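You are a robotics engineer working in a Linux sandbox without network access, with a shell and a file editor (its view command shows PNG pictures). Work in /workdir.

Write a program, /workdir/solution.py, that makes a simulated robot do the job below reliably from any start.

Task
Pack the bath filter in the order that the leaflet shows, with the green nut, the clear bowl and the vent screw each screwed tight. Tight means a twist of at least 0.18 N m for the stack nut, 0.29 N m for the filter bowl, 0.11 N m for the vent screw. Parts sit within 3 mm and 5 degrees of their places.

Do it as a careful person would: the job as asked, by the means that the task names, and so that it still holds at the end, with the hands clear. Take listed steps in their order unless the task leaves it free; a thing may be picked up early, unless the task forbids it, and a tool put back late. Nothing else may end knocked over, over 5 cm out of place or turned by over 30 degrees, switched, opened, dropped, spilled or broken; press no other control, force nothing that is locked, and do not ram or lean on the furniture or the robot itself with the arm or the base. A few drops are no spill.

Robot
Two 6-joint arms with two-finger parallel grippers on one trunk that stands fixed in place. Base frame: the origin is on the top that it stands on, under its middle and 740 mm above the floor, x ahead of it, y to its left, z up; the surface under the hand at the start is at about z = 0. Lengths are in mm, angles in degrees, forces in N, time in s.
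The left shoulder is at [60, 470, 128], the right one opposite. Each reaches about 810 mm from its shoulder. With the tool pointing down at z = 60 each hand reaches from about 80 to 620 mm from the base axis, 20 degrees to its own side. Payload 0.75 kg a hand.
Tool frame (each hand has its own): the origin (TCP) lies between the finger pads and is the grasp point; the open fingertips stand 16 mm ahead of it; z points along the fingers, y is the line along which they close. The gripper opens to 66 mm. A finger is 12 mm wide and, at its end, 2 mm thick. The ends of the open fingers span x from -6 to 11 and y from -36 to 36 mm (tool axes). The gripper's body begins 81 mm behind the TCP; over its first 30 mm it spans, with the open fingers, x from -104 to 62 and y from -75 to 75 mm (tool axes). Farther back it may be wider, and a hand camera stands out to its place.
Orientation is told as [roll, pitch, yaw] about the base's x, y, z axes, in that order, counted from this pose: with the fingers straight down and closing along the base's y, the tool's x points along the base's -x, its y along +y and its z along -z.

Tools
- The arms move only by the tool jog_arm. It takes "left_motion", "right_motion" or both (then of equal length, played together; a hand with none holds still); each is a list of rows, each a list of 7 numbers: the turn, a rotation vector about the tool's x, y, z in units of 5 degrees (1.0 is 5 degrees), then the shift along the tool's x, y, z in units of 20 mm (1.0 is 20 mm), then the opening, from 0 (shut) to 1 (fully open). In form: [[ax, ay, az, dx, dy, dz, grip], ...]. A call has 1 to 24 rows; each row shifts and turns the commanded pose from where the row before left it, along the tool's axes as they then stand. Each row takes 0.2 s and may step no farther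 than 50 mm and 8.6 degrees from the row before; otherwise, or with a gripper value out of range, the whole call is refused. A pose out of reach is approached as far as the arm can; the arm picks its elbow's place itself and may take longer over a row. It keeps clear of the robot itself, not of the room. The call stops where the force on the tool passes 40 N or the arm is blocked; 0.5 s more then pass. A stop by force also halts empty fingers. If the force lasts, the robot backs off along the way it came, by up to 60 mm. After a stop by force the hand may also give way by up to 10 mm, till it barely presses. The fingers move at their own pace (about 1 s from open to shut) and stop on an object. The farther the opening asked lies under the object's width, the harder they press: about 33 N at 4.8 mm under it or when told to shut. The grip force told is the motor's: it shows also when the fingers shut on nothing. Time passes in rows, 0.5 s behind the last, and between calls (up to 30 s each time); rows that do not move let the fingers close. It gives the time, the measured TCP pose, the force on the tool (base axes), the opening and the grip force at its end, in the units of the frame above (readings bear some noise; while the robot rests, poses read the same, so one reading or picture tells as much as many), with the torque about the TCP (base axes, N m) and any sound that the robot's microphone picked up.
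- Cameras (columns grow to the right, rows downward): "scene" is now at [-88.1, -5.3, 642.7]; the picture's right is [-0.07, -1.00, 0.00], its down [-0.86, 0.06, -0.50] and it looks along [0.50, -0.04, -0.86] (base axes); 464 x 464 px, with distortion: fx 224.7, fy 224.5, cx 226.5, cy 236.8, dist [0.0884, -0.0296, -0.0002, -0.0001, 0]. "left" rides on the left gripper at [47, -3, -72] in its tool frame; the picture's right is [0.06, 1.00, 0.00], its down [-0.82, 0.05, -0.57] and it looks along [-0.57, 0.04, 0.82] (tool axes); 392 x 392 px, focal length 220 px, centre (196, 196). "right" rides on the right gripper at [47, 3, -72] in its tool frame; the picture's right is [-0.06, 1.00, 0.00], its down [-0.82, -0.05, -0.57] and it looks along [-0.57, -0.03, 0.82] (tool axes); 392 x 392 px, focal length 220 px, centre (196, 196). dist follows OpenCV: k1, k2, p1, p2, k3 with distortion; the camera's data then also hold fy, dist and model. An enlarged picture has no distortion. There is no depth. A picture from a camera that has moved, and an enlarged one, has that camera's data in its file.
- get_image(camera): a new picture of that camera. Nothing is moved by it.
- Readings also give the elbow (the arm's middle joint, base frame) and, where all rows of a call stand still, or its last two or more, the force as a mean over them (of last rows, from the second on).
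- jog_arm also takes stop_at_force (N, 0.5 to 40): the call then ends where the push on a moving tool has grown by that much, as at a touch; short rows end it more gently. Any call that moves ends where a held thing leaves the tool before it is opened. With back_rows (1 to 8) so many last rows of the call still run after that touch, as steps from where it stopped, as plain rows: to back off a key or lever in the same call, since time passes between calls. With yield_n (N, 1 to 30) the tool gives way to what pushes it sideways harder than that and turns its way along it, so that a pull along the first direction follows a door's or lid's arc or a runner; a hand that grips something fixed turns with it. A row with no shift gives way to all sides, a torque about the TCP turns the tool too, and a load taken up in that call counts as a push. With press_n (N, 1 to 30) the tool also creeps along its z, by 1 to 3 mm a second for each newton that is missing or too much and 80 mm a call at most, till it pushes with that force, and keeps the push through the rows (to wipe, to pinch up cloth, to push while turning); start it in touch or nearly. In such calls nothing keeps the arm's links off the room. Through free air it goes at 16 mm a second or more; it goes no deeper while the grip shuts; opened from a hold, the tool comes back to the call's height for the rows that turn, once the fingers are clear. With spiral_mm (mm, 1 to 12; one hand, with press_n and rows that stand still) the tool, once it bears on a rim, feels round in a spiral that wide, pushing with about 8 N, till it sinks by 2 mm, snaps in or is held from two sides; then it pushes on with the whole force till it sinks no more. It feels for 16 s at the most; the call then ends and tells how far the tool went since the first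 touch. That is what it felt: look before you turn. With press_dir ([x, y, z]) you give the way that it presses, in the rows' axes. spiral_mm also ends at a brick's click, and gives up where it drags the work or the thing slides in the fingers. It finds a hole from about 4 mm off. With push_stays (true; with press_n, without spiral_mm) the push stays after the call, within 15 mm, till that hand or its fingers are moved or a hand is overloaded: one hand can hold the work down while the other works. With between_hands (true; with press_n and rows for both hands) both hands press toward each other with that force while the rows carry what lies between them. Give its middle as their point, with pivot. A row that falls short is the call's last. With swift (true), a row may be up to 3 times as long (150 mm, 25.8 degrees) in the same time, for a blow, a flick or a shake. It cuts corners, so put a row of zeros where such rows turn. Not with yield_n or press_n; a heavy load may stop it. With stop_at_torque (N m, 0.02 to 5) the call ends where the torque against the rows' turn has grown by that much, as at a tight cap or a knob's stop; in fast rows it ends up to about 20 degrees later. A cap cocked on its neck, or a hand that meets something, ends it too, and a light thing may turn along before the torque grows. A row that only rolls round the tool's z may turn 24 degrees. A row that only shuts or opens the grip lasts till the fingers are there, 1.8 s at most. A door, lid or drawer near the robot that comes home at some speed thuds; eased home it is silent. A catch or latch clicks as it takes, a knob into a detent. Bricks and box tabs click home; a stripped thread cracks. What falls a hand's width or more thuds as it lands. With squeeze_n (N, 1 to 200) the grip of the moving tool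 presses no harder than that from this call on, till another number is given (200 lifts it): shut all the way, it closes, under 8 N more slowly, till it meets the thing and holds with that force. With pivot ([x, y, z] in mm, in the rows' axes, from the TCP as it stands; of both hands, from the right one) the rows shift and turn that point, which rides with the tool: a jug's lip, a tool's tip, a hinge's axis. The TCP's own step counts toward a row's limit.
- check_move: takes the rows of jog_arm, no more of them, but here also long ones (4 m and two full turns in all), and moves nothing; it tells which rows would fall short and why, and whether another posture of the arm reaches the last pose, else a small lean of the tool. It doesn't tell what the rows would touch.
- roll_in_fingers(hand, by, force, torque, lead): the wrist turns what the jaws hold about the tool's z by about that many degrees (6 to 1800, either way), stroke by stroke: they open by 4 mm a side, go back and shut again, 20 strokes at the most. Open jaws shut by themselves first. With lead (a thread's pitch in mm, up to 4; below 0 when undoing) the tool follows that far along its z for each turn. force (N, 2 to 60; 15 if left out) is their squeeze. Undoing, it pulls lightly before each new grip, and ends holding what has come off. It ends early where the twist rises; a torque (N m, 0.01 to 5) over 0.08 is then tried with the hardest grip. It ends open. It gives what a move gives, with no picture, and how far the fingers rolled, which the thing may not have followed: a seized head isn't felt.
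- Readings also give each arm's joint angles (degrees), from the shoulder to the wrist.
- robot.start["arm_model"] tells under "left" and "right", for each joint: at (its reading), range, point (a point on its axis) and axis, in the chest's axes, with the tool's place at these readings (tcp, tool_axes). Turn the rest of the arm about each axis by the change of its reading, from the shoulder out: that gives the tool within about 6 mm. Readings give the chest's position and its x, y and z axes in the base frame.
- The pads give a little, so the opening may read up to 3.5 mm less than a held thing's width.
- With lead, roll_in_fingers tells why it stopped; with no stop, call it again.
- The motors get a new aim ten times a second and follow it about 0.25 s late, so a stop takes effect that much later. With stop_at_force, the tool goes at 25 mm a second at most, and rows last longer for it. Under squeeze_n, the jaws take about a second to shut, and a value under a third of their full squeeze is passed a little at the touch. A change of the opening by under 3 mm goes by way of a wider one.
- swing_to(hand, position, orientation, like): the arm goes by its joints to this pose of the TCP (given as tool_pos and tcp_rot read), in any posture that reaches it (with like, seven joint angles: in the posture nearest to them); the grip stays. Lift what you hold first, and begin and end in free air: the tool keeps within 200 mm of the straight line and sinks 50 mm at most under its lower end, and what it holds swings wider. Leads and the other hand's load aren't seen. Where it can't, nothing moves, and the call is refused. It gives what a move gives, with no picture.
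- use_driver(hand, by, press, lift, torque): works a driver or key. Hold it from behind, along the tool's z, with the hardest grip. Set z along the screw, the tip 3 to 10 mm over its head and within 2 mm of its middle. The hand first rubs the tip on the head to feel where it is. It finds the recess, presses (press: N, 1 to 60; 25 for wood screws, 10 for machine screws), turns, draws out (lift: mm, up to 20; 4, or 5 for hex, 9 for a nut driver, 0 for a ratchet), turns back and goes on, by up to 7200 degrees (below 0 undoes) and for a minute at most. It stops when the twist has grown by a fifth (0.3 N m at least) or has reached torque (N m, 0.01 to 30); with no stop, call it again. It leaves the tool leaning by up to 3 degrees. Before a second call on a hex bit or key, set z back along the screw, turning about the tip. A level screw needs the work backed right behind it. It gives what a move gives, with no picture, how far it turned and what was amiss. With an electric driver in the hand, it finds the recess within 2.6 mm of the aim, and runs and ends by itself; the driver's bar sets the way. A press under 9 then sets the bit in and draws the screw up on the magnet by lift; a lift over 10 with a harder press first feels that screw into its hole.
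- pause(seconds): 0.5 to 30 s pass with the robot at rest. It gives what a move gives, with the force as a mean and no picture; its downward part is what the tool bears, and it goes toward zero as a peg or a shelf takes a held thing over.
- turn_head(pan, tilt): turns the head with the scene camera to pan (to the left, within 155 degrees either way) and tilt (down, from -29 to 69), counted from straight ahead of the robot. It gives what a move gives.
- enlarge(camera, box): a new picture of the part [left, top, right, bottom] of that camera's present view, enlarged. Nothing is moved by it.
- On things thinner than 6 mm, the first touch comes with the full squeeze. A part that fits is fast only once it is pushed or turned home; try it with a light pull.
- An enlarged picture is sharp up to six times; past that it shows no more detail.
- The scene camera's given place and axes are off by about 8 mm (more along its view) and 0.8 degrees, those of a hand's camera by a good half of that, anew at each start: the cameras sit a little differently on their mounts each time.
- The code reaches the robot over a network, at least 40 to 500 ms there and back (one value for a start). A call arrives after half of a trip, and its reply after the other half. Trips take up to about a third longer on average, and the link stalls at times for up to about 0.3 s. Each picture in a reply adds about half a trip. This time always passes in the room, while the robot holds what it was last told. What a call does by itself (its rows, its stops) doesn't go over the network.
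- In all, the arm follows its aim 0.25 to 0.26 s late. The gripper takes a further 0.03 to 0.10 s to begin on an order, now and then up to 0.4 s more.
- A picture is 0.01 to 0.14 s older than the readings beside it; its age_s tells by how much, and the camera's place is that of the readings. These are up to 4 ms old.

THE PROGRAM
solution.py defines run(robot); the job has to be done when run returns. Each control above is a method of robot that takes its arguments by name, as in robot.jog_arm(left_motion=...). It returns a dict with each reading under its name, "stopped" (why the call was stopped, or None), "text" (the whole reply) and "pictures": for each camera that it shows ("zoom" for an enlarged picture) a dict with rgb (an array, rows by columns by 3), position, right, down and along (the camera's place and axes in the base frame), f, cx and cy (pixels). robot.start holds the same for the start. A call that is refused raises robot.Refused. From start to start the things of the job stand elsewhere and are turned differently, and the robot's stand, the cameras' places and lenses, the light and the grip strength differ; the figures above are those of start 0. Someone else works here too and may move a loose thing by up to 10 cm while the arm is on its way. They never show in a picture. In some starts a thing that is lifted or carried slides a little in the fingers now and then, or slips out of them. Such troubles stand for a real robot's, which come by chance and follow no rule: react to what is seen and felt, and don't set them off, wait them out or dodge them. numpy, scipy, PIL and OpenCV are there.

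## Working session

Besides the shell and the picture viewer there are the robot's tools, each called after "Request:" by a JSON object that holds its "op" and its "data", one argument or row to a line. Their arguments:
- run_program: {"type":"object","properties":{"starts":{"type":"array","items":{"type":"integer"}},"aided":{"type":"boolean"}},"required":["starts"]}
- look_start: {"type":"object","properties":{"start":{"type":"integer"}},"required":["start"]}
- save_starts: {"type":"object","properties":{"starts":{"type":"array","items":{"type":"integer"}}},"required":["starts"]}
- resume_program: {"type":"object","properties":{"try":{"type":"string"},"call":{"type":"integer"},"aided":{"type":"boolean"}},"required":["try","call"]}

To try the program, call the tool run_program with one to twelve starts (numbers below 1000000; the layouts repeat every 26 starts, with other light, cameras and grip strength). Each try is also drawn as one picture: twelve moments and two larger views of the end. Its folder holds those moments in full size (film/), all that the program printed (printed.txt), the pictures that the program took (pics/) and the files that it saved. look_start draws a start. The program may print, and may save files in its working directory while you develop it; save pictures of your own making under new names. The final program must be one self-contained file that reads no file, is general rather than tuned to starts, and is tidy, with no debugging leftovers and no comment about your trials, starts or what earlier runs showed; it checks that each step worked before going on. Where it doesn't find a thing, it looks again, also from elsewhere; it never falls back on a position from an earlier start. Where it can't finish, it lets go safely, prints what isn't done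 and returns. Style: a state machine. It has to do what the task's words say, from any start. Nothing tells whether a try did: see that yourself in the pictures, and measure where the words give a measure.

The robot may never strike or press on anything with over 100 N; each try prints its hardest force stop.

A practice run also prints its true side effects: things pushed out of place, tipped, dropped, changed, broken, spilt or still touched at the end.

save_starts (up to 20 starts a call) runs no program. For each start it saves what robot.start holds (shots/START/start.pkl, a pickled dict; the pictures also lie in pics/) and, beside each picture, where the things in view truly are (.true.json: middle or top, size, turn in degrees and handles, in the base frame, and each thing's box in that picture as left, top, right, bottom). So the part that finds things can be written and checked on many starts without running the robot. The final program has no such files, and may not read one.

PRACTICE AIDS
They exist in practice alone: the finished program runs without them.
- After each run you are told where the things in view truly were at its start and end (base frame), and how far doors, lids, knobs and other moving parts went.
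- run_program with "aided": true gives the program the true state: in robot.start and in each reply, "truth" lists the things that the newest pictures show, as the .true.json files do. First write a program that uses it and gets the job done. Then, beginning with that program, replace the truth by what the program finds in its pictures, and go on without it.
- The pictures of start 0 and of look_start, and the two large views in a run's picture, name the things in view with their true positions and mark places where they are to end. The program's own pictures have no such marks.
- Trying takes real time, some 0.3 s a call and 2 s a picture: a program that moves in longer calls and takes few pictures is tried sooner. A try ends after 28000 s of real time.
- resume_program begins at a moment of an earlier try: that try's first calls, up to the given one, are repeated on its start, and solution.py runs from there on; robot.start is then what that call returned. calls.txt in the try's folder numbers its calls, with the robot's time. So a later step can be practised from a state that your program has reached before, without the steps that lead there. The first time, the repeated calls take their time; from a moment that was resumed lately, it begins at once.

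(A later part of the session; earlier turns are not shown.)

```bash
cd /workdir && cat src/c_calib.py src/d_world.py
```

```text
# ---------------------------------------------------------------------------- calibration


class ArmModel:
    """How an arm's true pose differs from the read one, and where its camera truly sits."""

    # Joint offsets, give of the three pitch joints per N m, shift and turn of the camera, shift of the foot.
    SPREAD = np.r_[0.8, 0.5, 0.6, 3.0, 3.0, 3.0, 0.04, 0.1, 0.25, 6.0, 6.0, 6.0, 0.3, 0.3, 0.3, 9.0, 2.5, 2.5]

    def __init__(self, hand):
        self.hand = hand
        side = 1 if hand == "right" else -1
        along, right = unit(np.array([-0.5741, -0.0343 * side, 0.8181])), np.array([-0.0597 * side, 0.9982, 0])
        down = unit(np.cross(along, right))
        self.mount = np.array([47.5, 2.87 * side, -71.5]), np.stack([np.cross(down, along), down, along], 1)
        self.values = np.zeros(len(self.SPREAD))

    def joint_error(self, q, values=None):
        values = self.values if values is None else values
        error = values[:6].copy()
        error[[1, 2, 4]] += values[6:9] * gravity_load(self.hand, q)[[1, 2, 4]]
        return error

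    def true_pose(self, q, values=None):
        values = self.values if values is None else values
        p, axes = forward(self.hand, q + self.joint_error(q, values))
        return p + values[15:], axes

    def joints_for(self, p, axes):
        """The read joint angles at which the tool truly has this pose."""
        q = inverse(self.hand, p - self.values[15:], axes)
        return q - self.joint_error(q - self.values[:6])

    def camera(self, p, axes, values=None):
        values = self.values if values is None else values
        return p + axes @ (self.mount[0] + values[9:12]), axes @ turn(values[12:15]) @ self.mount[1]

    def place(self, view, values=None):
        view.tool = self.true_pose(view.joints, values)
        view.eye, view.axes = self.camera(*view.tool, values)


class SceneModel:
    """How the scene camera's true place differs from the told one."""

    SPREAD = np.r_[8.0, 8.0, 10.0, 0.8, 0.8, 0.8]

    def __init__(self):
        self.values = np.zeros(6)

    def place(self, view, values=None):
        values = self.values if values is None else values
        view.eye, view.axes = view.told[0] + view.told[1] @ values[:3], view.told[1] @ turn(values[3:])


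@dataclass(eq=False)
class Sighting:
    """A part's middle in the frame of the camera that saw it."""
    view: View
    kind: str
    local: np.ndarray
    quality: float

    def spot(self):
        return on_level(self.view.eye, self.view.eye + self.view.axes @ self.local, SHAPES[self.kind].middle)


@dataclass(eq=False)
class Part:
    kind: str
    centre: np.ndarray
    sightings: list = field(default_factory=list)
    seen: int = 3
    failures: list = field(default_factory=list)
    tilt: int = 0
    toward: float = 0.0  # the heading in which its top is tilted

    @property
    def shape(self):
        return ALL_SHAPES[self.kind]

    @property
    def axes(self):
        return about_z(self.toward) @ about_y(self.tilt)

    def rest(self, tilt, toward):
        self.tilt, self.toward = tilt, toward
        self.centre = at_height(self.centre, resting_height(self.kind, tilt))

    def block(self):
        return Block(at_height(self.centre, 0), self.centre[2] + self.shape.half, self.shape.radius)


def sight(view, **where):
    return [Sighting(view, fit.kind, view.local(fit.centre), fit.visible * fit.support)
            for fit in find_parts(view, **where)]


def middle_of_work(views):
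    """Where the head stands or, while that is hidden, the middle of the loose parts; None if neither shows."""
    head = find_head(views)
    spots = [head.centre] if head else [sighting.spot() for view in views for sighting in sight(view)]
    return at_height(np.median(spots, axis=0), 0) if spots else None


def adjust(models, parts):
    """Fits the cameras' errors and the parts' places to all sightings together."""
    parts = [part for part in parts if len({s.view for s in part.sightings}) > 1]
    pairs = [(i, s) for i, part in enumerate(parts) for s in part.sightings]
    views = list({s.view: None for _, s in pairs})
    which_part = np.array([i for i, _ in pairs])
    which_view = np.array([views.index(s.view) for _, s in pairs])
    seen = np.array([s.local for _, s in pairs])
    ray = unit(seen)
    across = unit(np.cross(ray, [0, 1, 0]))
    sigma = np.array([(0.12 + 0.3 / s.view.focal[0] * s.local[2]) / s.quality ** 2
                      * (3 if s.kind == "seal ring" else 1) for _, s in pairs])
    whiten = np.stack([across, np.cross(ray, across), ray * (sigma / (0.08 * norm(seen)))[:, None]], 1)
    whiten /= sigma[:, None, None]
    ends = np.cumsum([0] + [len(m.values) for m in models.values()])
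    spans = {name: slice(a, b) for name, a, b in zip(models, ends, ends[1:])}
    spread = np.concatenate([m.SPREAD for m in models.values()])
    heights = np.array([[SHAPES[part.kind].middle] for part in parts])
    placed = {}

    def residual(x):
        for name, model in models.items():
            if not np.array_equal(placed.get(name), x[spans[name]]):
                placed[name] = x[spans[name]].copy()
                for view in views:
                    if view.camera == name:
                        model.place(view, placed[name])
        centres = np.hstack([x[ends[-1]:].reshape(-1, 2), heights])[which_part]
        eyes, axes = np.array([v.eye for v in views])[which_view], np.array([v.axes for v in views])[which_view]
        error = np.einsum("nij,nj->ni", whiten, np.einsum("ni,nij->nj", centres - eyes, axes) - seen)
        size = np.maximum(norm(error), 1e-6)
        tempered = error * (np.sqrt(4 * np.log1p(size ** 2 / 4)) / size)[:, None]
        return np.r_[tempered.ravel(), x[:ends[-1]] / spread]

    start = np.concatenate([m.values for m in models.values()] + [part.centre[:2] for part in parts])
    result = least_squares(residual, start, method="trf", max_nfev=25, diff_step=None)
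    for name, model in models.items():
        model.values = result.x[spans[name]]
    for part, xy, z in zip(parts, result.x[ends[-1]:].reshape(-1, 2), heights):
        part.centre = np.r_[xy, z]
    return norm(residual(result.x)[:3 * len(pairs)].reshape(-1, 3))


def common_shift(sightings, parts):
    """The shift that lays most of one picture's sightings on known parts."""
    gaps = np.array([(part.centre - s.spot())[:2] for s in sightings for part in parts if part.kind == s.kind]
                    or np.zeros((0, 2)))
    gaps = gaps[norm(gaps) < 70]
    if not len(gaps):
        return np.zeros(3)
    close = norm(gaps[:, None] - gaps[None]) < 14
    return np.r_[gaps[close[np.argmax(close.sum(1) - norm(gaps) / 100)]].mean(0), 0]


def gather(sightings, parts, gate, shift=0.0, add=True):
    """Adds each sighting to the nearest part of its kind, or makes a new part of it."""
    for s in sightings:
        spot = s.spot() + shift
        near = min((p for p in parts if p.kind == s.kind), key=lambda p: norm(p.centre - spot), default=None)
        if near and norm(near.centre - spot) < gate:
            near.sightings.append(s)
        elif add:
            parts.append(Part(s.kind, spot, [s]))


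def calibrate(models, views):
    """Calibrates all cameras from pictures of the loose parts; gives these and the typical misfit."""
    parts = []
    for view in views:
        models[view.camera].place(view)
        if view.camera == "scene":
            gather(sight(view), parts, 15)
    for view in views:
        if view.camera != "scene":
            sightings = sight(view)
            gather(sightings, parts, 22, common_shift(sightings, parts), add=False)
    adjust(models, parts)
    sightings = []
    for view in views:
        models[view.camera].place(view)
        sightings += sight(view)
    sightings.sort(key=lambda s: -s.quality)
    for gate in (15, 8):
        parts = []
        gather(sightings, parts, gate)
        misfit = adjust(models, parts)
        for view in views:
            models[view.camera].place(view)
    return best_parts(parts), np.median(misfit)


def best_parts(parts):
    """Of each kind, as many of the best seen as the job has."""
    ranked = sorted(parts, key=lambda part: -sum(s.quality ** 4 for s in part.sightings))
    return [part for kind, shape in SHAPES.items() for part in [p for p in ranked if p.kind == kind][:shape.count]]


# ---------------------------------------------------------------------------- what is in the way

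LEAFLET_SLANT = 0.54


def box_points(xs, ys, zs, spacing=11.0):
    """Points on the faces of a box."""
    axes = [np.linspace(a, b, int((b - a) / spacing) + 2) for a, b in (xs, ys, zs)]
    grid = np.stack(np.meshgrid(*axes), -1).reshape(-1, 3)
    return grid[((grid == grid.min(0)) | (grid == grid.max(0))).any(1)]


# In the tool frame: the finger rail, the camera, the bracket opposite it, and the wrist.
HAND_BODY = np.vstack([box_points((-24, 29), (-75, 75), (-111, -81)),
                       [47, 0, -72] + box_points((-21, 21), (-21, 21), (-23, 0)) @ about_y(-35).T,
                       box_points((-120, -60), (-35, 35), (-135, -89), 18),
                       box_points((-35, 35), (-35, 35), (-225, -111), 28)])
FINGER_BODY = np.array([[x, y, z] for z in (16.5, 12, 6, 0, -10, -20, -32, -44, -56, -68)
                        for x in np.linspace(np.interp(z, (-60, -20, 16.5), (-28, -9, -6)),
                                             np.interp(z, (-60, -20, 16.5), (33, 15, 8.5)), 3)
                        for y in (0, np.interp(z, (-60, -20, 16.5), (26, 21, 2)))])


def hand_points(p, axes, opening):
    finger = FINGER_BODY + [0, opening / 2, 0]
    return p + np.vstack([finger, finger * [1, -1, 1], HAND_BODY]) @ axes.T


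@dataclass(eq=False)
class Block:
    """An upright obstacle: a box with rounded corners, which may lean back along its x."""
    centre: np.ndarray
    top: float
    radius: float = 0.0
    half: tuple = (0.0, 0.0)
    axes: np.ndarray = field(default_factory=lambda: np.eye(3))
    slant: float = 0.0

    def distance(self, points):
        local = (points - self.centre) @ self.axes
        x = np.maximum(np.abs(local[:, 0] - self.slant * points[:, 2]) - self.half[0], 0)
        aside = np.hypot(x, np.maximum(np.abs(local[:, 1]) - self.half[1], 0)) - self.radius
        above = points[:, 2] - self.top
        return np.where((aside > 0) & (above > 0), np.hypot(aside, above), np.maximum(aside, above))


def paper(colour):
    """Where a picture has the warm white of card and paper."""
    r, g, b = np.moveaxis(colour, -1, 0)
    return (g > 1.2) | ((g > 1.05) & (r - b > 0.045))


def leaflet_blocks(view):
    """The leaflets that stand in a row at the back of the bench, leaning away."""
    xs, ys, zs = np.arange(400, 660, 3.0), np.arange(-600, 600, 6.0), np.arange(10, 150, 4.0)
    floor = np.stack(np.meshgrid(xs, ys, [0.0], indexing="ij"), -1)[:, :, 0]
    white = paper(view.sample(view.colour, view.project(floor))).mean(1)
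    front = xs[ndimage.gaussian_filter1d(white, 2.0, order=1).argmax()] - 3
    sheet = np.stack(np.broadcast_arrays(front + LEAFLET_SLANT * zs[:, None], ys, zs[:, None]), -1)
    columns = ndimage.binary_closing(paper(view.sample(view.colour, view.project(sheet))).mean(0) > 0.15, np.ones(7))
    runs = [ys[run] for run in ndimage.find_objects(ndimage.label(columns)[0])]
    return [Block(np.array([front + 100, run.mean(), 0]), 285, 2, (98, np.ptp(run) / 2 + 6), slant=LEAFLET_SLANT - 0.03)
            for run in runs if len(run) > 12]


def clutter_map(views):
    """Where on the bench the pictures agree that something lies."""
    votes = seen = None
    for view in views:
        plan = Plan(view, 6.0)
        if votes is None:
            votes, seen = np.zeros((2,) + plan.points.shape[:2])
        colour = plan.lay(view.colour)
        r, g, b = np.moveaxis(colour, 2, 0)
        votes[plan.cut] += plan.valid * (paper(colour) | (g < 0.5) | (np.abs(r - b) > 0.17 * g))
        seen[plan.cut] += plan.valid
    return plan.points, ndimage.binary_opening(votes >= 0.55 * seen, np.ones((2, 2)))


class World:
    """The head, the loose parts and everything else that a hand has to keep clear of."""

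    CLUTTER_TOP = 15.0

    def __init__(self, head, leaflets):
        self.head, self.leaflets = head, leaflets
        self.parts = []
        self.fitted = []
        self.rest = []
        self.taken = self.clutter = None

    def map_clutter(self, views):
        """Notes what lies on the bench besides the head and the parts."""
        self.taken = clutter_map(views)
        rings = [at_height(part.centre, 0) for part in self.parts if part.kind == "seal ring"]
        self.rest = [Block(ring, 12, 1, (21, 35), self.head.axes) for ring in rings]
        self.explain(self.head_blocks() + [part.block() for part in self.parts] + [Block(ring, 12, 44) for ring in rings])

    def explain(self, blocks):
        """Takes what these blocks cover off the map of clutter."""
        points, taken = self.taken
        for block in blocks:
            taken &= block.distance(at_height(points.reshape(-1, 3), -99)).reshape(taken.shape) > 7
        self.clutter = (ndimage.distance_transform_edt(~taken) - 0.5) * Plan.CELL

    def add(self, part):
        self.parts.append(part)
        self.explain([part.block()])

    def notice(self, view, **where):
        """Brings the loose parts up to date with a picture; gives those that it shows."""
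        shown = []
        for sighting in sorted(sight(view, **where), key=lambda s: -s.quality):
            spot = sighting.spot()
            ray = np.linspace(spot, on_level(view.eye, spot, min(view.eye[2], ROD_TOP)), 20)
            bowls = [part.block() for part in self.parts if part.kind == "filter bowl"]
            if min(block.distance(ray).min() for block in self.filter_blocks() + self.leaflets + bowls) < 0:
                continue
            part = min((p for p in self.parts if p.kind == sighting.kind), key=lambda p: norm(p.centre - spot), default=None)
            if part is None or norm(part.centre - spot) > 25:
                if sighting.quality < 0.6:
                    continue
                part = Part(sighting.kind, spot, seen=0)
                self.add(part)
            elif norm(part.centre - spot) > 0.02 * norm(spot - view.eye):
                part.centre = spot
            part.seen += 1
            shown.append(part)
        return shown

    def head_blocks(self):
        centre, axes = self.head.centre, self.head.axes
        return [Block(centre, BOX_TOP + 2, 1, (44, 44), axes), Block(centre, 9, 1, (12, 68), axes),
                *(Block(centre + axes @ [55, y, 0], 23, 7, (9, 0), axes) for y in (-23, 23))]

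    def filter_blocks(self):
        """The boss, the rod and what has been fitted on them."""
        cylinders = [(BOSS_RADIUS, 0, BOSS_TOP), (ROD_RADIUS, 0, ROD_TOP), *self.fitted]
        return [Block(self.head.centre, high + 1, radius) for radius, _, high in cylinders
                if not any(r >= radius and h > high for r, _, h in cylinders)]

    def fixed(self):
        return [*self.head_blocks(), *self.filter_blocks(), *self.rest, *self.leaflets,
                Block(np.zeros(3), 60, 46), Block(np.zeros(3), 650, 26),
                *(Block(at_height(shoulder, 0), top, radius) for shoulder in SHOULDER.values()
                  for top, radius in ((12, 104), (80, 74), (170, 58)))]

    def distances(self, points, but=None, far=np.inf):
        """How far each point is from the nearest obstacle, up to `far`."""
        low, high = points.min(0), points.max(0)
        middle, size = (low + high)[None] / 2, norm(high - low) / 2
        least = np.full(len(points), far)
        for block in self.fixed() + [part.block() for part in self.parts if part is not but]:
            if block.top + far > low[2] and block.distance(middle)[0] < 1.2 * size + far:
                least = np.minimum(least, block.distance(points))
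        if self.clutter is not None and low[2] < self.CLUTTER_TOP + far:
            cells = (points[:, :2] - [BENCH_X[0], BENCH_Y[0]]) / Plan.CELL
            aside = ndimage.map_coordinates(self.clutter, cells.T, order=1, mode="nearest")
            least = np.minimum(least, np.maximum(aside, points[:, 2] - self.CLUTTER_TOP))
        return least

    def arm_clearance(self, arm, q, opening, load=None, but=None):
        """The clearance of an arm at these read joint angles; `load` are points of a held part in the tool frame."""
        p, axes = arm.model.true_pose(q)
        elbow, wrist = chain(arm.hand, q)[:2]
        points = hand_points(p, axes, opening)
        body_height = points[2 * len(FINGER_BODY):, 2].min()
        if load is not None:
            points = np.vstack([points, p + load @ axes.T])
        forearm = np.linspace(elbow, wrist, 12)
        return min(self.distances(points, but, 40.0).min(), body_height, self.distances(forearm, but, 75.0).min() - 35)
```

```bash
cd /workdir && cat src/e_arm.py src/f_plan.py
```

```text
# ---------------------------------------------------------------------------- the arms


class Arm:
    """One arm, moved in true poses. It leads each joint by its sag and its friction."""

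    ROW_SHIFT, ROW_TURN, ROWS = 36.0, 6.5, 24
    ROLL_STIFFNESS = 0.17  # N m a degree

    def __init__(self, robot, hand):
        self.robot, self.hand = robot, hand
        self.model = ArmModel(hand)
        self.grip = 1.0
        self.command = None
        self.station = None
        self.trim = np.zeros((2, 6))
        self.note(robot.start)
        p, axes = forward(hand, self.q)
        self.camera_bias = robot.start["pictures"][hand]["position"] - p - axes @ self.model.mount[0]

    def note(self, reply):
        """Takes over the readings of a reply."""
        self.q = inverse(self.hand, np.array(reply[self.hand + "_tool_pos"]), from_rpy(reply[self.hand + "_tcp_rot"]))
        self.opening = reply[self.hand + "_width"]
        self.readings = list(reply[self.hand + "_joint angles"])
        self.force = np.array(reply[self.hand + "_contact_force"])
        self.twist = -np.array(reply[self.hand + "_moment"]) @ forward(self.hand, self.q)[1][:, 2]
        if reply["stopped"] or "out of reach" in reply["text"]:
            self.command = None
        return reply

    @property
    def pose(self):
        return self.model.true_pose(self.q)

    def joints_of_camera(self, eye, axes):
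        tool = axes @ self.model.mount[1].T
        return inverse(self.hand, eye - self.camera_bias - tool @ self.model.mount[0], tool)

    def lead(self, q, sense):
        """The joint command under which the joints, moving in these senses, come to rest at q."""
        load = gravity_load(self.hand, q)
        sag = [0, 0.09, 0, 0, 0, 0] + load * [0, 0.14, 0.12, 0, 0.3, 0]
        friction = [0.13, 0.16, 0, 0.12, 0.12, 0.11] + np.abs(load) * [0, 0.09, 0.08, 0, 0, 0]
        rising = (1 + sense) / 2
        return q - sag + sense * friction + rising * self.trim[1] + (1 - rising) * self.trim[0]

    def resume(self):
        """Makes the commanded pose known again; it is lost at a stop, and drifts over many calls."""
        p, axes = forward(self.hand, self.lead(self.q, np.zeros(6)))
        try:
            self.note(self.robot.swing_to(hand=self.hand, position=p.tolist(), orientation=to_rpy(axes).tolist(),
                                          like=self.readings))
            self.command = p, axes
        except self.robot.Refused:
            self.command = forward(self.hand, self.q)

    def rows_to(self, p, axes):
        """Rows that take the command to this read pose."""
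        p0, axes0 = self.command
        step = turn_vector(axes0.T @ axes)
        count = int(max(norm(p - p0) / 49, norm(step) / 8.5)) + 1
        self.command = p, axes
        return [np.r_[step / count / 5, (p - p0) @ axes0 @ turn(step * k / count) / count / 20, self.grip].tolist()
                for k in range(count)]

    def allows(self, stations):
        """Whether the robot, which keeps clear of itself, would go on through these read joint angles."""
        if self.command is None:
            self.resume()
        poses = [self.command] + [forward(self.hand, q) for q in [*np.linspace(self.q, stations[0], 7)[1:], *stations[1:]]]
        rows = [np.r_[turn_vector(axes0.T @ axes) / 5, (p - p0) @ axes0 / 20, self.grip].tolist()
                for (p0, axes0), (p, axes) in zip(poses, poses[1:])]
        return "fall short" not in self.robot.check_move(**{self.hand + "_motion": rows})["text"]

    def send(self, rows, **options):
        for first in range(0, len(rows), self.ROWS):
            reply = self.note(self.robot.jog_arm(**{self.hand + "_motion": rows[first:first + self.ROWS]}, **options))
            if self.command is None:
                break
        return reply

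    def follow(self, joints, learn=0.3, **options):
        """Passes through these read joint angles, one to a row."""
        if self.command is None:
            self.resume()
        rows, at = [], self.q
        for q in joints:
            sense = np.where(np.abs(q - at) > 0.012, np.sign(q - at), 0)
            at = np.where(sense != 0, q, at)
            rows += self.rows_to(*forward(self.hand, self.lead(q, sense)))
        reply = self.send(rows, **options)
        if self.command is not None:
            miss = np.clip(q - self.q, -0.4, 0.4)
            self.trim = np.clip(self.trim + learn * miss * np.array([sense < 0, sense > 0]), -0.8, 0.8)
        return reply

    def nudge(self, shift, rows=1, **options):
        """Shifts the fingertips a little by the joints that stick least; a coordinate given as nan is left free."""
        bound = ~np.isnan(shift)

        def tip(q):
            p, axes = forward(self.hand, q)
            return (p + FINGERTIP * axes[:, 2])[bound]

        jacobian = np.array([(tip(self.q + 0.1 * e) - tip(self.q)) / 0.1 for e in np.eye(6)]).T
        ease = np.diag([1, 0, bound[2], 0, bound[0], 0]) + 1e-4 * np.eye(6)
        change = ease @ jacobian.T @ np.linalg.solve(jacobian @ ease @ jacobian.T, shift[bound])
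        return self.follow([self.q + change * (k + 1) / rows for k in range(rows)], **options)

    def line(self, p, axes=None, step=12.0):
        """Read joint angles along the straight line from here to a true pose."""
        p0, axes0 = self.pose
        change = np.zeros(3) if axes is None else turn_vector(axes0.T @ axes)
        count = int(max(norm(p - p0) / step, norm(change) / self.ROW_TURN)) + 1
        return [self.model.joints_for(p0 + t * (p - p0), axes0 @ turn(t * change))
                for t in np.arange(1, count + 1) / count]

    def move(self, p, axes=None, step=12.0, **options):
        return self.follow(self.line(p, axes, step), **options)

    def sweep(self, stations):
        """Goes by the joints through these read joint angles, easing in and out."""
        stations = np.array([self.q, *stations])
        lengths = [max(np.abs(b - a).sum() / 2 / self.ROW_TURN, np.abs(b - a).max() / self.ROW_TURN,
                       norm(forward(self.hand, b)[0] - forward(self.hand, a)[0]) / self.ROW_SHIFT, 1e-3)
                   for a, b in zip(stations, stations[1:])]
        marks = np.r_[0, np.cumsum(lengths)]
        count = int(marks[-1]) + 3
        pace = np.cumsum(np.minimum(np.minimum(np.arange(count) + 1, count - np.arange(count)), 2.5))
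        return self.follow(np.array([np.interp(pace / pace[-1] * marks[-1], marks, column) for column in stations.T]).T)

    def set_opening(self, width, **options):
        """Moves the fingers alone; 0 shuts them as hard as they can."""
        self.grip = float(np.clip(width / FULL_OPENING, 0, 1))
        return self.send([[0, 0, 0, 0, 0, 0, self.grip]], **options)

    def let_go(self, width):
        """Stops pushing and twisting, then opens the fingers."""
        self.follow([self.q], learn=0)
        return self.set_opening(width)

    def spin(self, angle, pace, drop=0.0, **options):
        """Turns the last joint to this angle, by `pace` a row, while the tool sinks by `drop`."""
        p, axes = self.pose
        goal = np.r_[self.model.joints_for(p - drop * UP, axes)[:5] if drop else self.q[:5], angle]
        rows = int(abs(angle - self.q[5]) / pace) + 1
        return self.follow(np.linspace(self.q, goal, rows + 1)[1:], learn=0, **options)
# ---------------------------------------------------------------------------- planning


@dataclass(frozen=True)
class Step:
    """A step of the leaflet, with the heights that the part's lowest point passes on its way."""
    kind: str
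    hover: float  # where it is measured
    mouth: float  # where it meets what it goes on
    rest: float  # where it comes to rest when lowered
    seat: float  # where it ends
    pitch: float = 0.0
    twist: float = 0.0  # the torque that counts as tight, N m
    lean: float = 24.0  # at which the rod passes between the hand's finger rail and its bracket
    sure: float = 0.45  # the share of its rims that has to match for a measurement to count

    def middle(self, level):
        """How high its middle is with its lowest point at this level."""
        return (level + ALL_SHAPES[self.kind].sole) * UP

    @property
    def entry(self):
        """Where it is brought over the filter."""
        return max(self.hover, ROD_TOP + 20)


STACK = ("grid disc", "felt pad", "grid disc", "carbon pad", "grid disc", "felt pad",
         "grid disc", "carbon pad", "grid disc", "felt pad", "press disc")
STEPS = (Step("seal ring", BOSS_TOP + 22, BOSS_TOP, 33.5, 30.2, lean=29.0, sure=0.38),
         *(Step(kind, ROD_TOP + 30, ROD_TOP, BOSS_TOP + 8 * k, BOSS_TOP + 8 * k) for k, kind in enumerate(STACK)),
         Step("stack nut", ROD_TOP + 20, ROD_TOP, 139.0, 131.2, 1.25, 0.18),
         Step("filter bowl", ROD_TOP + 28, 131.4, 42.0, 34.0, 3.0, 0.29, sure=0.3),
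         Step("vent screw", 177.0, 164.2, 163.7, 157.5, 1.25, 0.11, sure=0.35))
SMALL_SCREWS = ("stack nut", "vent screw")

# How high over a part's lowest point the fingertips end when they pick it up, and when they screw it.
PICK_LEVEL = {"stack nut": 5.0, "filter bowl": 75.0, "vent screw": 7.0}
SCREW_LEVEL = {"stack nut": 6.5, "filter bowl": 82.0, "vent screw": 7.5}
# The point on the tool's z about which a screwed part is held.
PINCH = 12.0
# How far over a part the fingertips stop for a first look at it.
LOOK_GAP = 35.0
# The least room that a grasp is tried with; the fingers may nudge a neighbour.
LEAST_ROOM = -6.0
# How far the hand swings a tumbled part up at one go.
MOST_SWING = 70


@dataclass
class Hold:
    """How a hand holds an upright part: the tool's axes at heading 0, and the part's middle in the tool frame."""
    arm: Arm
    part: Part
    attitude: np.ndarray
    seat: np.ndarray
    opening: float
    swing: float = 0.0  # about its y, toward the upright, for a tumbled part

    @property
    def depth(self):
        """How far the fingertips reach under the part's top."""
        top = self.part.shape.half + 6 * bool(self.swing)
        return top - (self.attitude @ ([0, 0, FINGERTIP + 3] - self.seat))[2]

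    @property
    def lean(self):
        return angle_between(self.attitude[:, 2], -UP)

    def swung(self):
        """The hold after it has swung its part up."""
        return replace(self, attitude=about_y(-self.swing) @ self.attitude, swing=0.0)

    def pose(self, centre, heading):
        axes = about_z(heading) @ self.attitude
        return centre - axes @ self.seat, axes

    def joints(self, centre, heading):
        return self.arm.model.joints_for(*self.pose(centre, heading))

    def part_pose(self):
        """Where the held part is now, and its axes."""
        p, axes = self.arm.pose
        return p + axes @ self.seat, axes @ self.attitude.T

    def correct(self, fit):
        """Takes over how a picture shows the part lying in the fingers."""
        p, axes = self.arm.pose
        self.seat = (fit.centre - p) @ axes
        tilted = self.attitude @ axes.T @ fit.axes[:, 2]
        self.attitude = turn(np.cross(tilted, UP) / np.sinc(angle_between(tilted, UP) / 180) * 180 / np.pi) @ self.attitude

    def load(self):
        """Points of the held part in the tool frame."""
        shape = self.part.shape
        heights = np.linspace(-shape.sole, shape.half, int(shape.half / 8) + 2)
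        return self.seat + np.vstack([circle(shape.radius, z, 12).points for z in heights]) @ self.attitude


def fingertip_hold(arm, part, lean, spin=0.0, gap=6.0):
    """The hold in which the fingertips reach down the part's side to the level that suits it."""
    axes = leaning(0, lean, spin)
    lowest = (np.array([[-6, 0, FINGERTIP], [8.4, 0, FINGERTIP + 0.5]]) @ axes.T)[:, 2].min()
    raised = part.kind == "seal ring" and part.centre[2] > 8
    level = PICK_LEVEL.get(part.kind, -3.0 if raised else 0.7)
    pinch = {"filter bowl": [2, 0, 0], "stack nut": [1, 0, PINCH], "vent screw": [1, 0, PINCH]}.get(part.kind, [3, 0, 14])
    middle = at_height(axes @ pinch, lowest - level + part.shape.sole)
    return Hold(arm, part, axes, middle @ axes, min(2 * (part.shape.radius + gap), FULL_OPENING))


def swinging_holds(arm, part, lean):
    """The two holds that pinch a tumbled part across its tilt, and have this lean once they have swung it up."""
    seat = np.array([1, 0, max(10, FINGERTIP + 5 - part.centre[2])])
    swings = [side * min(part.tilt, MOST_SWING) for side in (1, -1)]
    return [Hold(arm, part, leaning(0, lean - swing), seat, 2 * part.shape.radius + 16, swing) for swing in swings]


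def least_lean(arm, point, elbow=31.0):
    """The smallest lean at which the fingers reach this point with the elbow still bent by that much."""
    for lean in range(40):
        axes = leaning(outward(arm.hand, point), lean)
        if arm.model.joints_for(point - PINCH * axes[:, 2], axes)[2] >= elbow:
            break
    return lean


def headings_about(hand, point, step=10):
    """Headings, beginning with the one in which the arm stretches to the point."""
    return [(outward(hand, point) + side * off, off) for off in range(0, 181, step) for side in ((1, -1) if off % 180 else (1,))]


def near_robot(point):
    return any(norm(point[:2] - foot) < 230 for foot, _ in ROBOT_FEET)


def best_heading(world, hold, centre, enough=8.0):
    """The heading that leaves most room for lowering the hold to `centre`, less a toll for odd and failed ones."""
    best = LEAST_ROOM, None
    bound = hold.swing and hold.part.tilt < 180
    for heading, off in [(hold.part.toward + 180 * (hold.swing < 0), 0)] if bound else headings_about(hold.arm.hand, centre):
        if best[0] >= enough - off / 60:
            break
        failed = sum(hand == hold.arm.hand and abs((heading - old + 180) % 360 - 180) < 25 for hand, old in hold.part.failures)
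        joints = [hold.joints(centre + height * UP, heading) for height in (0, hold.depth + 10, hold.depth + LOOK_GAP)]
        if all(in_range(q) for q in joints):
            room = min(world.arm_clearance(hold.arm, q, hold.opening, but=hold.part) for q in joints)
            merit = min(room, enough) - off / 60 - 2 * failed
            above = np.clip(hold.joints(centre + 200 * UP, heading), *JOINT_RANGE)
            if merit > best[0] and (not near_robot(centre) or hold.arm.allows([above, *joints[::-1]])):
                best = merit, heading
    return best


def best_grasp(world, holds):
    """Of these holds, the one that leaves most room for picking up a well seen part: room, heading, hold."""
    options = [(*best_heading(world, hold, hold.part.centre), hold) for hold in holds]
    options = [option for option in options if option[1] is not None]
    return max(options, key=lambda option: option[0] + min(option[2].part.seen, 3), default=(LEAST_ROOM, None, None))


def working_heading(world, hold, step):
    """The heading in which a hold can put its part in place, with the hand clear of the loose parts; or None."""
    entry, rest = (world.head.centre + step.middle(level) for level in (step.entry, step.rest))
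    blocks = [part.block() for part in world.parts if part is not hold.part]
    for heading, _ in headings_about(hold.arm.hand, entry)[:1 if step.pitch else 9]:
        p, axes = hold.pose(rest, heading)
        points = np.vstack([hand_points(p - back * axes[:, 2], axes, hold.opening) for back in (0, 30, 60)])
        if in_range(hold.joints(entry, heading)) and all(block.distance(points).min() > 8 for block in blocks):
            return heading
    return None


def working_holds(world, arms, part, step):
    """The holds in which this part can be put in its place."""
    entry = world.head.centre + step.middle(step.entry)
    leans = {arm: least_lean(arm, entry, 29) if part.kind in SMALL_SCREWS else step.lean for arm in arms}
    holds = [hold for arm, lean in leans.items() if lean <= max(min(leans.values()) + 2, 5)
             for hold in (swinging_holds(arm, part, lean) if part.tilt else [fingertip_hold(arm, part, lean)])]
    return [hold for hold in holds if working_heading(world, hold.swung(), step) is not None]


def moving_holds(arm, part):
    """The holds in which this part can be set down elsewhere."""
    if part.tilt:
        return [hold for lean in (35, 20, 0, -20, -35) for hold in swinging_holds(arm, part, lean) if hold.lean < 50]
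    return [fingertip_hold(arm, part, lean, spin, 5) for lean, spin in ((24, 0), (10, 0), (0, 0), (20, 180))]


def free_spots(world, part, keep_off):
    """Places on the bench with room all round for this part, `keep_off` from the head or more; the handiest first."""
    height = resting_height(part.kind, part.tilt)
    grid = np.stack(np.meshgrid(np.arange(110, 470, 15.0), np.arange(-350, 220, 15.0), [height]), -1).reshape(-1, 3)
    room = np.minimum(world.distances(at_height(grid, -99), but=part) - part.shape.radius, 45)
    free = (room > 10) & (norm(grid - part.centre) > 25) & (norm((grid - world.head.centre)[:, :2]) > keep_off)
    order = np.argsort(norm(grid - world.head.centre + [120, 60, 0]) - 8 * room)
    return [grid[k] for k in order if free[k] and not near_robot(grid[k])]


def within_reach(hand, p, axes):
    """Joint angles for a read pose, drawn in toward the shoulder as far as the arm's reach demands."""
    inward = unit(at_height(SHOULDER[hand] - p, 0))
    for pull in range(0, 400, 10):
        q = inverse(hand, p + pull * inward, axes)
        if q[2] >= JOINT_RANGE[0, 2]:
            break
    return np.clip(q, *JOINT_RANGE)


def route(world, arm, goal, opening, hold=None):
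    """Stations on a free way to these joint angles: straight if that is clear, else over the top."""
    options = {"load": hold.load(), "but": hold.part} if hold else {}

    def room(stations):
        least = np.inf
        for a, b in zip([arm.q, *stations], stations):
            for q in np.linspace(a, b, int(np.abs(b - a).max() / 2.5) + 2):
                way = min(norm(forward(arm.hand, q)[0] - end) for end in ends)
                wanted = min(tight + 0.3 * way, 28.0)
                least = min(least, world.arm_clearance(arm, q, opening, **options) - wanted)
                if least <= best[0]:
                    return least
        return least

    def raised(q, height, pull):
        p, axes = forward(arm.hand, q)
        return within_reach(arm.hand, at_height(p, max(p[2], height)) + pull * unit(at_height(SHOULDER[arm.hand] - p, 0)), axes)

    ends = [forward(arm.hand, q)[0] for q in (arm.q, goal)]
    tight = min(world.arm_clearance(arm, q, opening, **options) for q in (arm.q, goal)) - 2
    ways = [[goal]]
    for height in (110, 205, 250, 310):
        ways += [[raised(arm.q, height, 0), raised(goal, height, 0), goal],
                 [raised(arm.q, height, 0), raised((arm.q + goal) / 2, height, 90), raised(goal, height, 0), goal]]
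    best = -np.inf, None
    for way in ways:
        best = max(best, (room(way), way), key=lambda option: option[0])
        if best[0] >= 0:
            break
    return best[1]
```

```bash
cd /workdir && sed -n 1,330p src/g_job.py
```

```text
# ---------------------------------------------------------------------------- the job


class Cameras:
    """Takes pictures and places them by the calibration."""

    def __init__(self, robot, arms):
        self.robot, self.arms = robot, arms
        self.models = {"scene": SceneModel(), **{hand: arm.model for hand, arm in arms.items()}}
        self.bench = dict.fromkeys(self.models, np.full(3, 140.0))

    def placed(self, picture, camera):
        view = View(picture, camera, self.arms.get(camera))
        self.models[camera].place(view)
        return view

    def picture(self, camera):
        reply = self.robot.get_image(camera=camera)
        view = self.placed(reply["pictures"][camera], camera)
        if view.joints is not None:
            self.arms[camera].q = view.joints
        colour = view.bench_colour()
        if colour is not None:
            self.bench[camera] = colour
        view.balance(self.bench[camera])
        return view

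    def closer(self, view, point, radius):
        """An enlarged picture of what lies within `radius` of the point in that view."""
        half = int(np.clip(radius * view.pixels_per_mm(point), view.size / 12, view.size / 2))
        u, v = np.clip(view.project(point), half, view.size - half).astype(int).tolist()
        reply = self.robot.enlarge(camera=view.camera, box=[u - half, v - half, u + half, v + half])
        zoom = self.placed(reply["pictures"]["zoom"], view.camera)
        if zoom.joints is not None:
            zoom.joints = view.joints
            self.models[view.camera].place(zoom)
            zoom.axes = view.axes @ view.told[1].T @ zoom.told[1]
        zoom.balance(view.bench_colour_in(zoom))
        return zoom


# Where the right hand looks from, counted from the head: x, y, z, lean, and the x, y that its camera turns to.
SURVEY = ((-30, -260, 225, 10, -250, -150), (10, -140, 215, -5, -100, 0), (-60, -170, 215, 20, 0, 0),
          (-170, -170, 235, -12, 0, -230), (-220, -90, 215, 8, 100, 0), (-130, -60, 215, 0, 0, 0),
          (-160, 20, 215, 25, 0, 0), (0, -30, 225, 22, -200, 0))
# Where the scene camera turns for one overview after another.
PANS = (-15, 8, -30)

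# The offsets at which a part feels for the rod or the hole, one after the other.
FEELERS = [np.zeros(3)] * 2 + [radius * about_z(angle + 30 * (radius > 2))[:, 0]
                               for radius in (1.4, 2.6) for angle in (0, 180, 60, 240, 120, 300)]
STROKE = 150.0
MOST_TRIES = 12


class Job:
    """The state machine. Each state is a method that returns the next one."""

    def __init__(self, robot):
        self.robot = robot
        self.arms = {hand: Arm(robot, hand) for hand in HANDS}
        self.cameras = Cameras(robot, self.arms)
        self.world = None
        self.done = 0
        self.tries = self.searches = self.pokes = self.doubts = self.strokes = 0
        self.hold = self.heading = self.level = None
        self.aside = self.tight = False
        self.watch_errors, self.camera_errors = {}, {}

    @property
    def step(self):
        return STEPS[self.done]

    @property
    def loose_kinds(self):
        return [kind for kind in SHAPES if any(step.kind == kind for step in STEPS[self.done:])]

    def on_axis(self, level):
        """Where the present part's middle is when its lowest point is at this level on the filter's axis."""
        return self.world.head.centre + self.step.middle(level)

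    # ------------------------------------------------------------------------ moving

    def other(self, arm):
        return next(other for other in self.arms.values() if other is not arm)

    def go(self, arm, goal, station=None, hold=None):
        """Takes an arm to these joint angles on a free way; tells whether it got there."""
        arm.station = None
        for _ in range(3):
            opening = arm.opening if hold else max(arm.opening, arm.grip * FULL_OPENING)
            arm.sweep(route(self.world, arm, goal, opening, hold) if self.world else [goal])
            if np.abs(arm.q - goal).max() < 3:
                arm.station = station
                return True
            if hold and not self.holding():
                break
        return False

    def park(self, arm):
        if arm.station != "parked":
            self.go(arm, arm.model.joints_for(np.array([280, SHOULDER[arm.hand][1], 320]), leaning(0, 0)), "parked")

    def park_both(self):
        for arm in self.arms.values():
            self.park(arm)

    def watch(self, arm):
        """Brings this hand's camera to look at the filter from the side."""
        if arm.station != "watching":
            heading = outward(arm.hand, self.world.head.centre)
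            axes = leaning(heading, 44)
            eye = at_height(self.world.head.centre - 265 * about_z(heading)[:, 0], 200)
            arm.grip = 1.0
            self.go(arm, arm.model.joints_for(eye - axes @ arm.model.mount[0], axes), "watching")

    def travel(self, centre, loaded):
        """Takes the hold to `centre`, with the other arm out of the way."""
        self.park(self.other(self.hold.arm))
        return self.go(self.hold.arm, self.hold.joints(centre, self.heading), hold=self.hold if loaded else None)

    def miss(self, goal):
        return goal - self.hold.part_pose()[0]

    def bring(self, goal, step=8.0):
        return self.hold.arm.move(*self.hold.pose(goal, self.heading), step=step)

    def sink_to(self, goal, step=6.0):
        self.bring(goal, step)
        for _ in range(2):
            miss = self.miss(goal)
            self.log("  sink", miss @ about_z(self.heading))
            if not -4 < miss[2] < -0.8:
                break
            self.hold.arm.nudge(miss * [np.nan, np.nan, 0.9], learn=0.1)

    def centre_on(self, goal, tolerance):
        """Nudges the hold over `goal`, harder while the joints stick."""
        gain = 0.85
        for _ in range(5):
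            miss = self.miss(goal)
            self.log("  centre", miss @ about_z(self.heading))
            if norm(miss[:2]) < tolerance or norm(miss) > 15:
                break
            self.hold.arm.nudge(miss * [gain, gain, 0.8 if abs(miss[2]) > 2 else np.nan])
            stuck = self.miss(goal)[:2] @ miss[:2] > 0.6 * miss[:2] @ miss[:2]
            gain = gain + 0.6 if stuck else 0.85

    def withdraw(self, way):
        """Draws the open hand up and back from the filter, leaning it as far as its reach demands."""
        arm = self.hold.arm
        p, axes = arm.pose
        pinch = p + PINCH * axes[:, 2] - way * leaning(self.heading, self.step.lean)[:, 2]
        axes = leaning(self.heading, max(least_lean(arm, pinch), angle_between(axes[:, 2], -UP)))
        arm.move(pinch - PINCH * axes[:, 2], axes)

    def holding(self):
        return self.hold.arm.grip == 0 and abs(self.hold.arm.opening - 2 * self.hold.part.shape.radius + 2.5) < 5

    def anchored(self):
        """Whether the held part stays where it is under a light pull."""
        arm = self.hold.arm
        height = arm.pose[0][2]
        for pull in (2.0, 3.2):
            arm.nudge(np.array([np.nan, np.nan, pull]), rows=2, learn=0)
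            self.log("  pull", arm.pose[0][2] - height, arm.force)
            if arm.pose[0][2] - height > 1.5:
                return False
            if norm(arm.force) > 25:
                break
        return True

    # ------------------------------------------------------------------------ looking

    def overview(self, pan):
        self.park_both()
        self.robot.turn_head(pan=pan, tilt=56)
        whole = self.cameras.picture("scene")
        return whole, [self.cameras.closer(whole, np.array([x, y, 0.0]), 190) for x in (430, 150) for y in (130, -110, -350)]

    def look_around(self, head):
        """Pictures of the whole bench from both hands' cameras."""
        views = []
        for arm, side in zip(self.arms.values(), (1, -1)):
            for x, y, z, lean, look_x, look_y in SURVEY:
                p = head + [x, side * y, z]
                heading = outward(arm.hand, p)
                spin = (heading - bearing([look_x - x, side * (look_y - y)]) + 180) % 360 - 180
                self.go(arm, within_reach(arm.hand, p, leaning(heading, lean, np.clip(spin, -150, 150))))
                views.append(self.cameras.picture(arm.hand))
            self.park(arm)
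        return views

    def close_views(self, point, radius):
        """Enlarged pictures of a place at the filter from the working hand and from the watching one."""
        arm = self.hold.arm
        self.watch(self.other(arm))
        views = [self.cameras.closer(self.cameras.picture(hand), point, radius) for hand in (arm.hand, self.other(arm).hand)]
        stack = [cylinder for cylinder in self.world.fitted if cylinder[0] == SHAPES["press disc"].radius]
        for view in views:
            view.screens = [fingers(*arm.pose, arm.opening),
                            solid([(BOSS_RADIUS - 2, 0, BOSS_TOP - 2), *stack[-1:]], self.world.head.centre)]
        views[1].eye = views[1].eye + self.watch_errors.get(views[1].camera, 0)
        return views

    def landmark(self):
        """The fixed thing nearest to where the present part goes on: its kind and place."""
        centre = self.world.head.centre
        if self.step.kind == "vent screw":
            return "nipple", centre + (self.step.mouth - ALL_SHAPES["nipple"].half) * UP
        if self.step.kind == "filter bowl":
            return "stack nut", centre + (STEPS[self.done - 1].seat + SHAPES["stack nut"].sole) * UP
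        return "rod", centre

    def measure(self):
        """Finds the held part from both hands' cameras, set true on a landmark of the filter."""
        part = self.hold.part
        tall = part.kind == "filter bowl"
        centre, axes = self.hold.part_pose()
        own, side = self.close_views(centre - (part.shape.sole + (-10 if tall else 10)) * UP, 70 if tall else 48)
        side_reach = 1.5 if side.camera in self.watch_errors else 5.0
        for view, reach, trust in ((own, 2.0, [1, 1, 0]), (side, side_reach, [1, 1, 1])):
            view.screens.append(solid(sections(part.kind), centre, axes, 3.0))
            error = camera_error(view, *self.landmark(), self.world.head.axes, reach)
            view.screens.pop()
            self.log("  error", view.camera, error)
            if error is not None:
                self.camera_errors[own.camera, view.camera] = error * trust
            view.eye = view.eye + self.camera_errors.get((own.camera, view.camera), 0)
        fit = fit_held(own, side, part.kind, centre, axes, 6 if tall else 21)
        self.log("rod", view=own, fit=[fit, Fit(*self.landmark(), self.world.head.axes, 1, 1)])
        self.log("rod", view=side, fit=[fit, Fit(*self.landmark(), self.world.head.axes, 1, 1)])
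        self.log("held", self.hold.arm.opening, fit and ((fit.centre - centre) @ about_z(self.heading), fit.tilt, fit.visible, fit.support))
        return fit

    def fitted_height(self):
        """How far over its seat the present part sits on the filter, or None where it isn't seen there."""
        kind, seat = self.step.kind, self.on_axis(self.step.seat)
        if kind in STACK:
            view = self.cameras.picture(self.hold.arm.hand)
            self.log("top", disc_on_top(view, seat), view=view)
            return 0.0 if disc_on_top(view, seat) == kind else None
        views = self.close_views(seat - (50 * UP if kind == "filter bowl" else 0), 45)
        for view in views:
            view.eye = view.eye + self.camera_errors.get((views[0].camera, view.camera), 0)
        fit = fit_on_filter(views, kind, seat, 18)
        self.log("rod", view=views[0], fit=fit)
        self.log("rod", view=views[1], fit=fit)
        self.log("placed", fit and (fit.centre - seat, fit.tilt, fit.visible, fit.support))
        if fit is None or fit.support < 0.25 or (kind in SHAPES and wall_colour(views[1], fit) < 0.3):
            return None
        return fit.centre[2] - seat[2]

    # ------------------------------------------------------------------------ planning

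    def working_holds(self, part):
        step = next(step for step in STEPS[self.done:] if step.kind == part.kind)
        return working_holds(self.world, self.arms.values(), part, step)

    def put_down(self):
        """Sets the held part on a free spot from which it can be worked with; tells whether that went well."""
        hold, part = self.hold, self.hold.part
        part.failures = []
        spots = (spot for spot in free_spots(self.world, part, 0 if part.kind == self.step.kind else 190)
                 if any(in_range(hold.joints(spot + 45 * UP, heading)) for heading, _ in headings_about(hold.arm.hand, spot, 45)))
        for spot in islice(spots, 120):
            room, heading = best_heading(self.world, hold, spot)
            if room > 4 and best_grasp(self.world, self.working_holds(Part(part.kind, spot)))[0] > 4:
                break
        else:
            spot = part.centre
            heading = best_heading(self.world, hold, spot)[1]
        if heading is None:
            return False
        self.heading = heading
        self.log("aside", spot, heading)
        if not (self.travel(spot + 45 * UP, loaded=True) and self.holding()):
            return False
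        self.bring(spot + 9 * UP)
        self.sink_to(spot + 0.3 * UP)
        part.centre = at_height(hold.part_pose()[0], spot[2])
        self.world.add(part)
        return self.holding()

    def open_and_rise(self):
        arm = self.hold.arm
        arm.let_go(self.hold.opening)
        arm.move(arm.pose[0] + (self.hold.depth + 20) * UP)

    # ------------------------------------------------------------------------ states: finding and fetching

    def survey(self):
        """Calibrates the cameras and arms on the parts, and maps the bench."""
        self.tries += 1
        if self.tries > 4:
            return self.give_up
        whole, views = self.overview(PANS[(self.tries - 1) % len(PANS)])
        middle = self.world.head.centre if self.world else middle_of_work(views)
        if middle is None:
            return self.survey
        views += self.look_around(middle)
        parts, misfit = calibrate(self.cameras.models, views)
        self.cameras.models["scene"].place(whole)
        head = find_head(views)
        head = head and fit_outline(views, "rod", at_height(head.centre, 0), head.axes, 2.0, (2, 2, 0), yaw=1.0, by_colour=False)
        if head is None or misfit > 1.5:
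            return self.survey
        self.world = World(head, leaflet_blocks(whole))
        self.world.parts = [Part(part.kind, part.centre) for part in parts]
        bowl = find_bowl(views)
        if bowl:
            self.world.parts.append(Part("filter bowl", at_height(bowl.centre, BOWL.middle)))
        self.world.map_clutter(views)
        self.log("misfit", misfit, "head", head.centre, head.support, [(p.kind[:4], p.centre[:2].round()) for p in self.world.parts])
        if norm(head.centre - middle) > 50:
            return self.survey
        self.tries = 0
        return self.gauge

    def gauge(self):
        """Learns on the bare rod how far each hand's camera is off where it will watch the other hand."""
        head = self.world.head
        for arm in self.arms.values():
            self.watch(arm)
            view = self.cameras.closer(self.cameras.picture(arm.hand), head.centre + 95 * UP, 70)
            error = camera_error(view, "rod", head.centre, head.axes, 5.0)
            self.log("rod", arm.hand, error, view=view, fit=Fit("rod", head.centre - (0 if error is None else error), head.axes, 1, 1))
            if error is not None:
                self.watch_errors[arm.hand] = error
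            self.park(arm)
```

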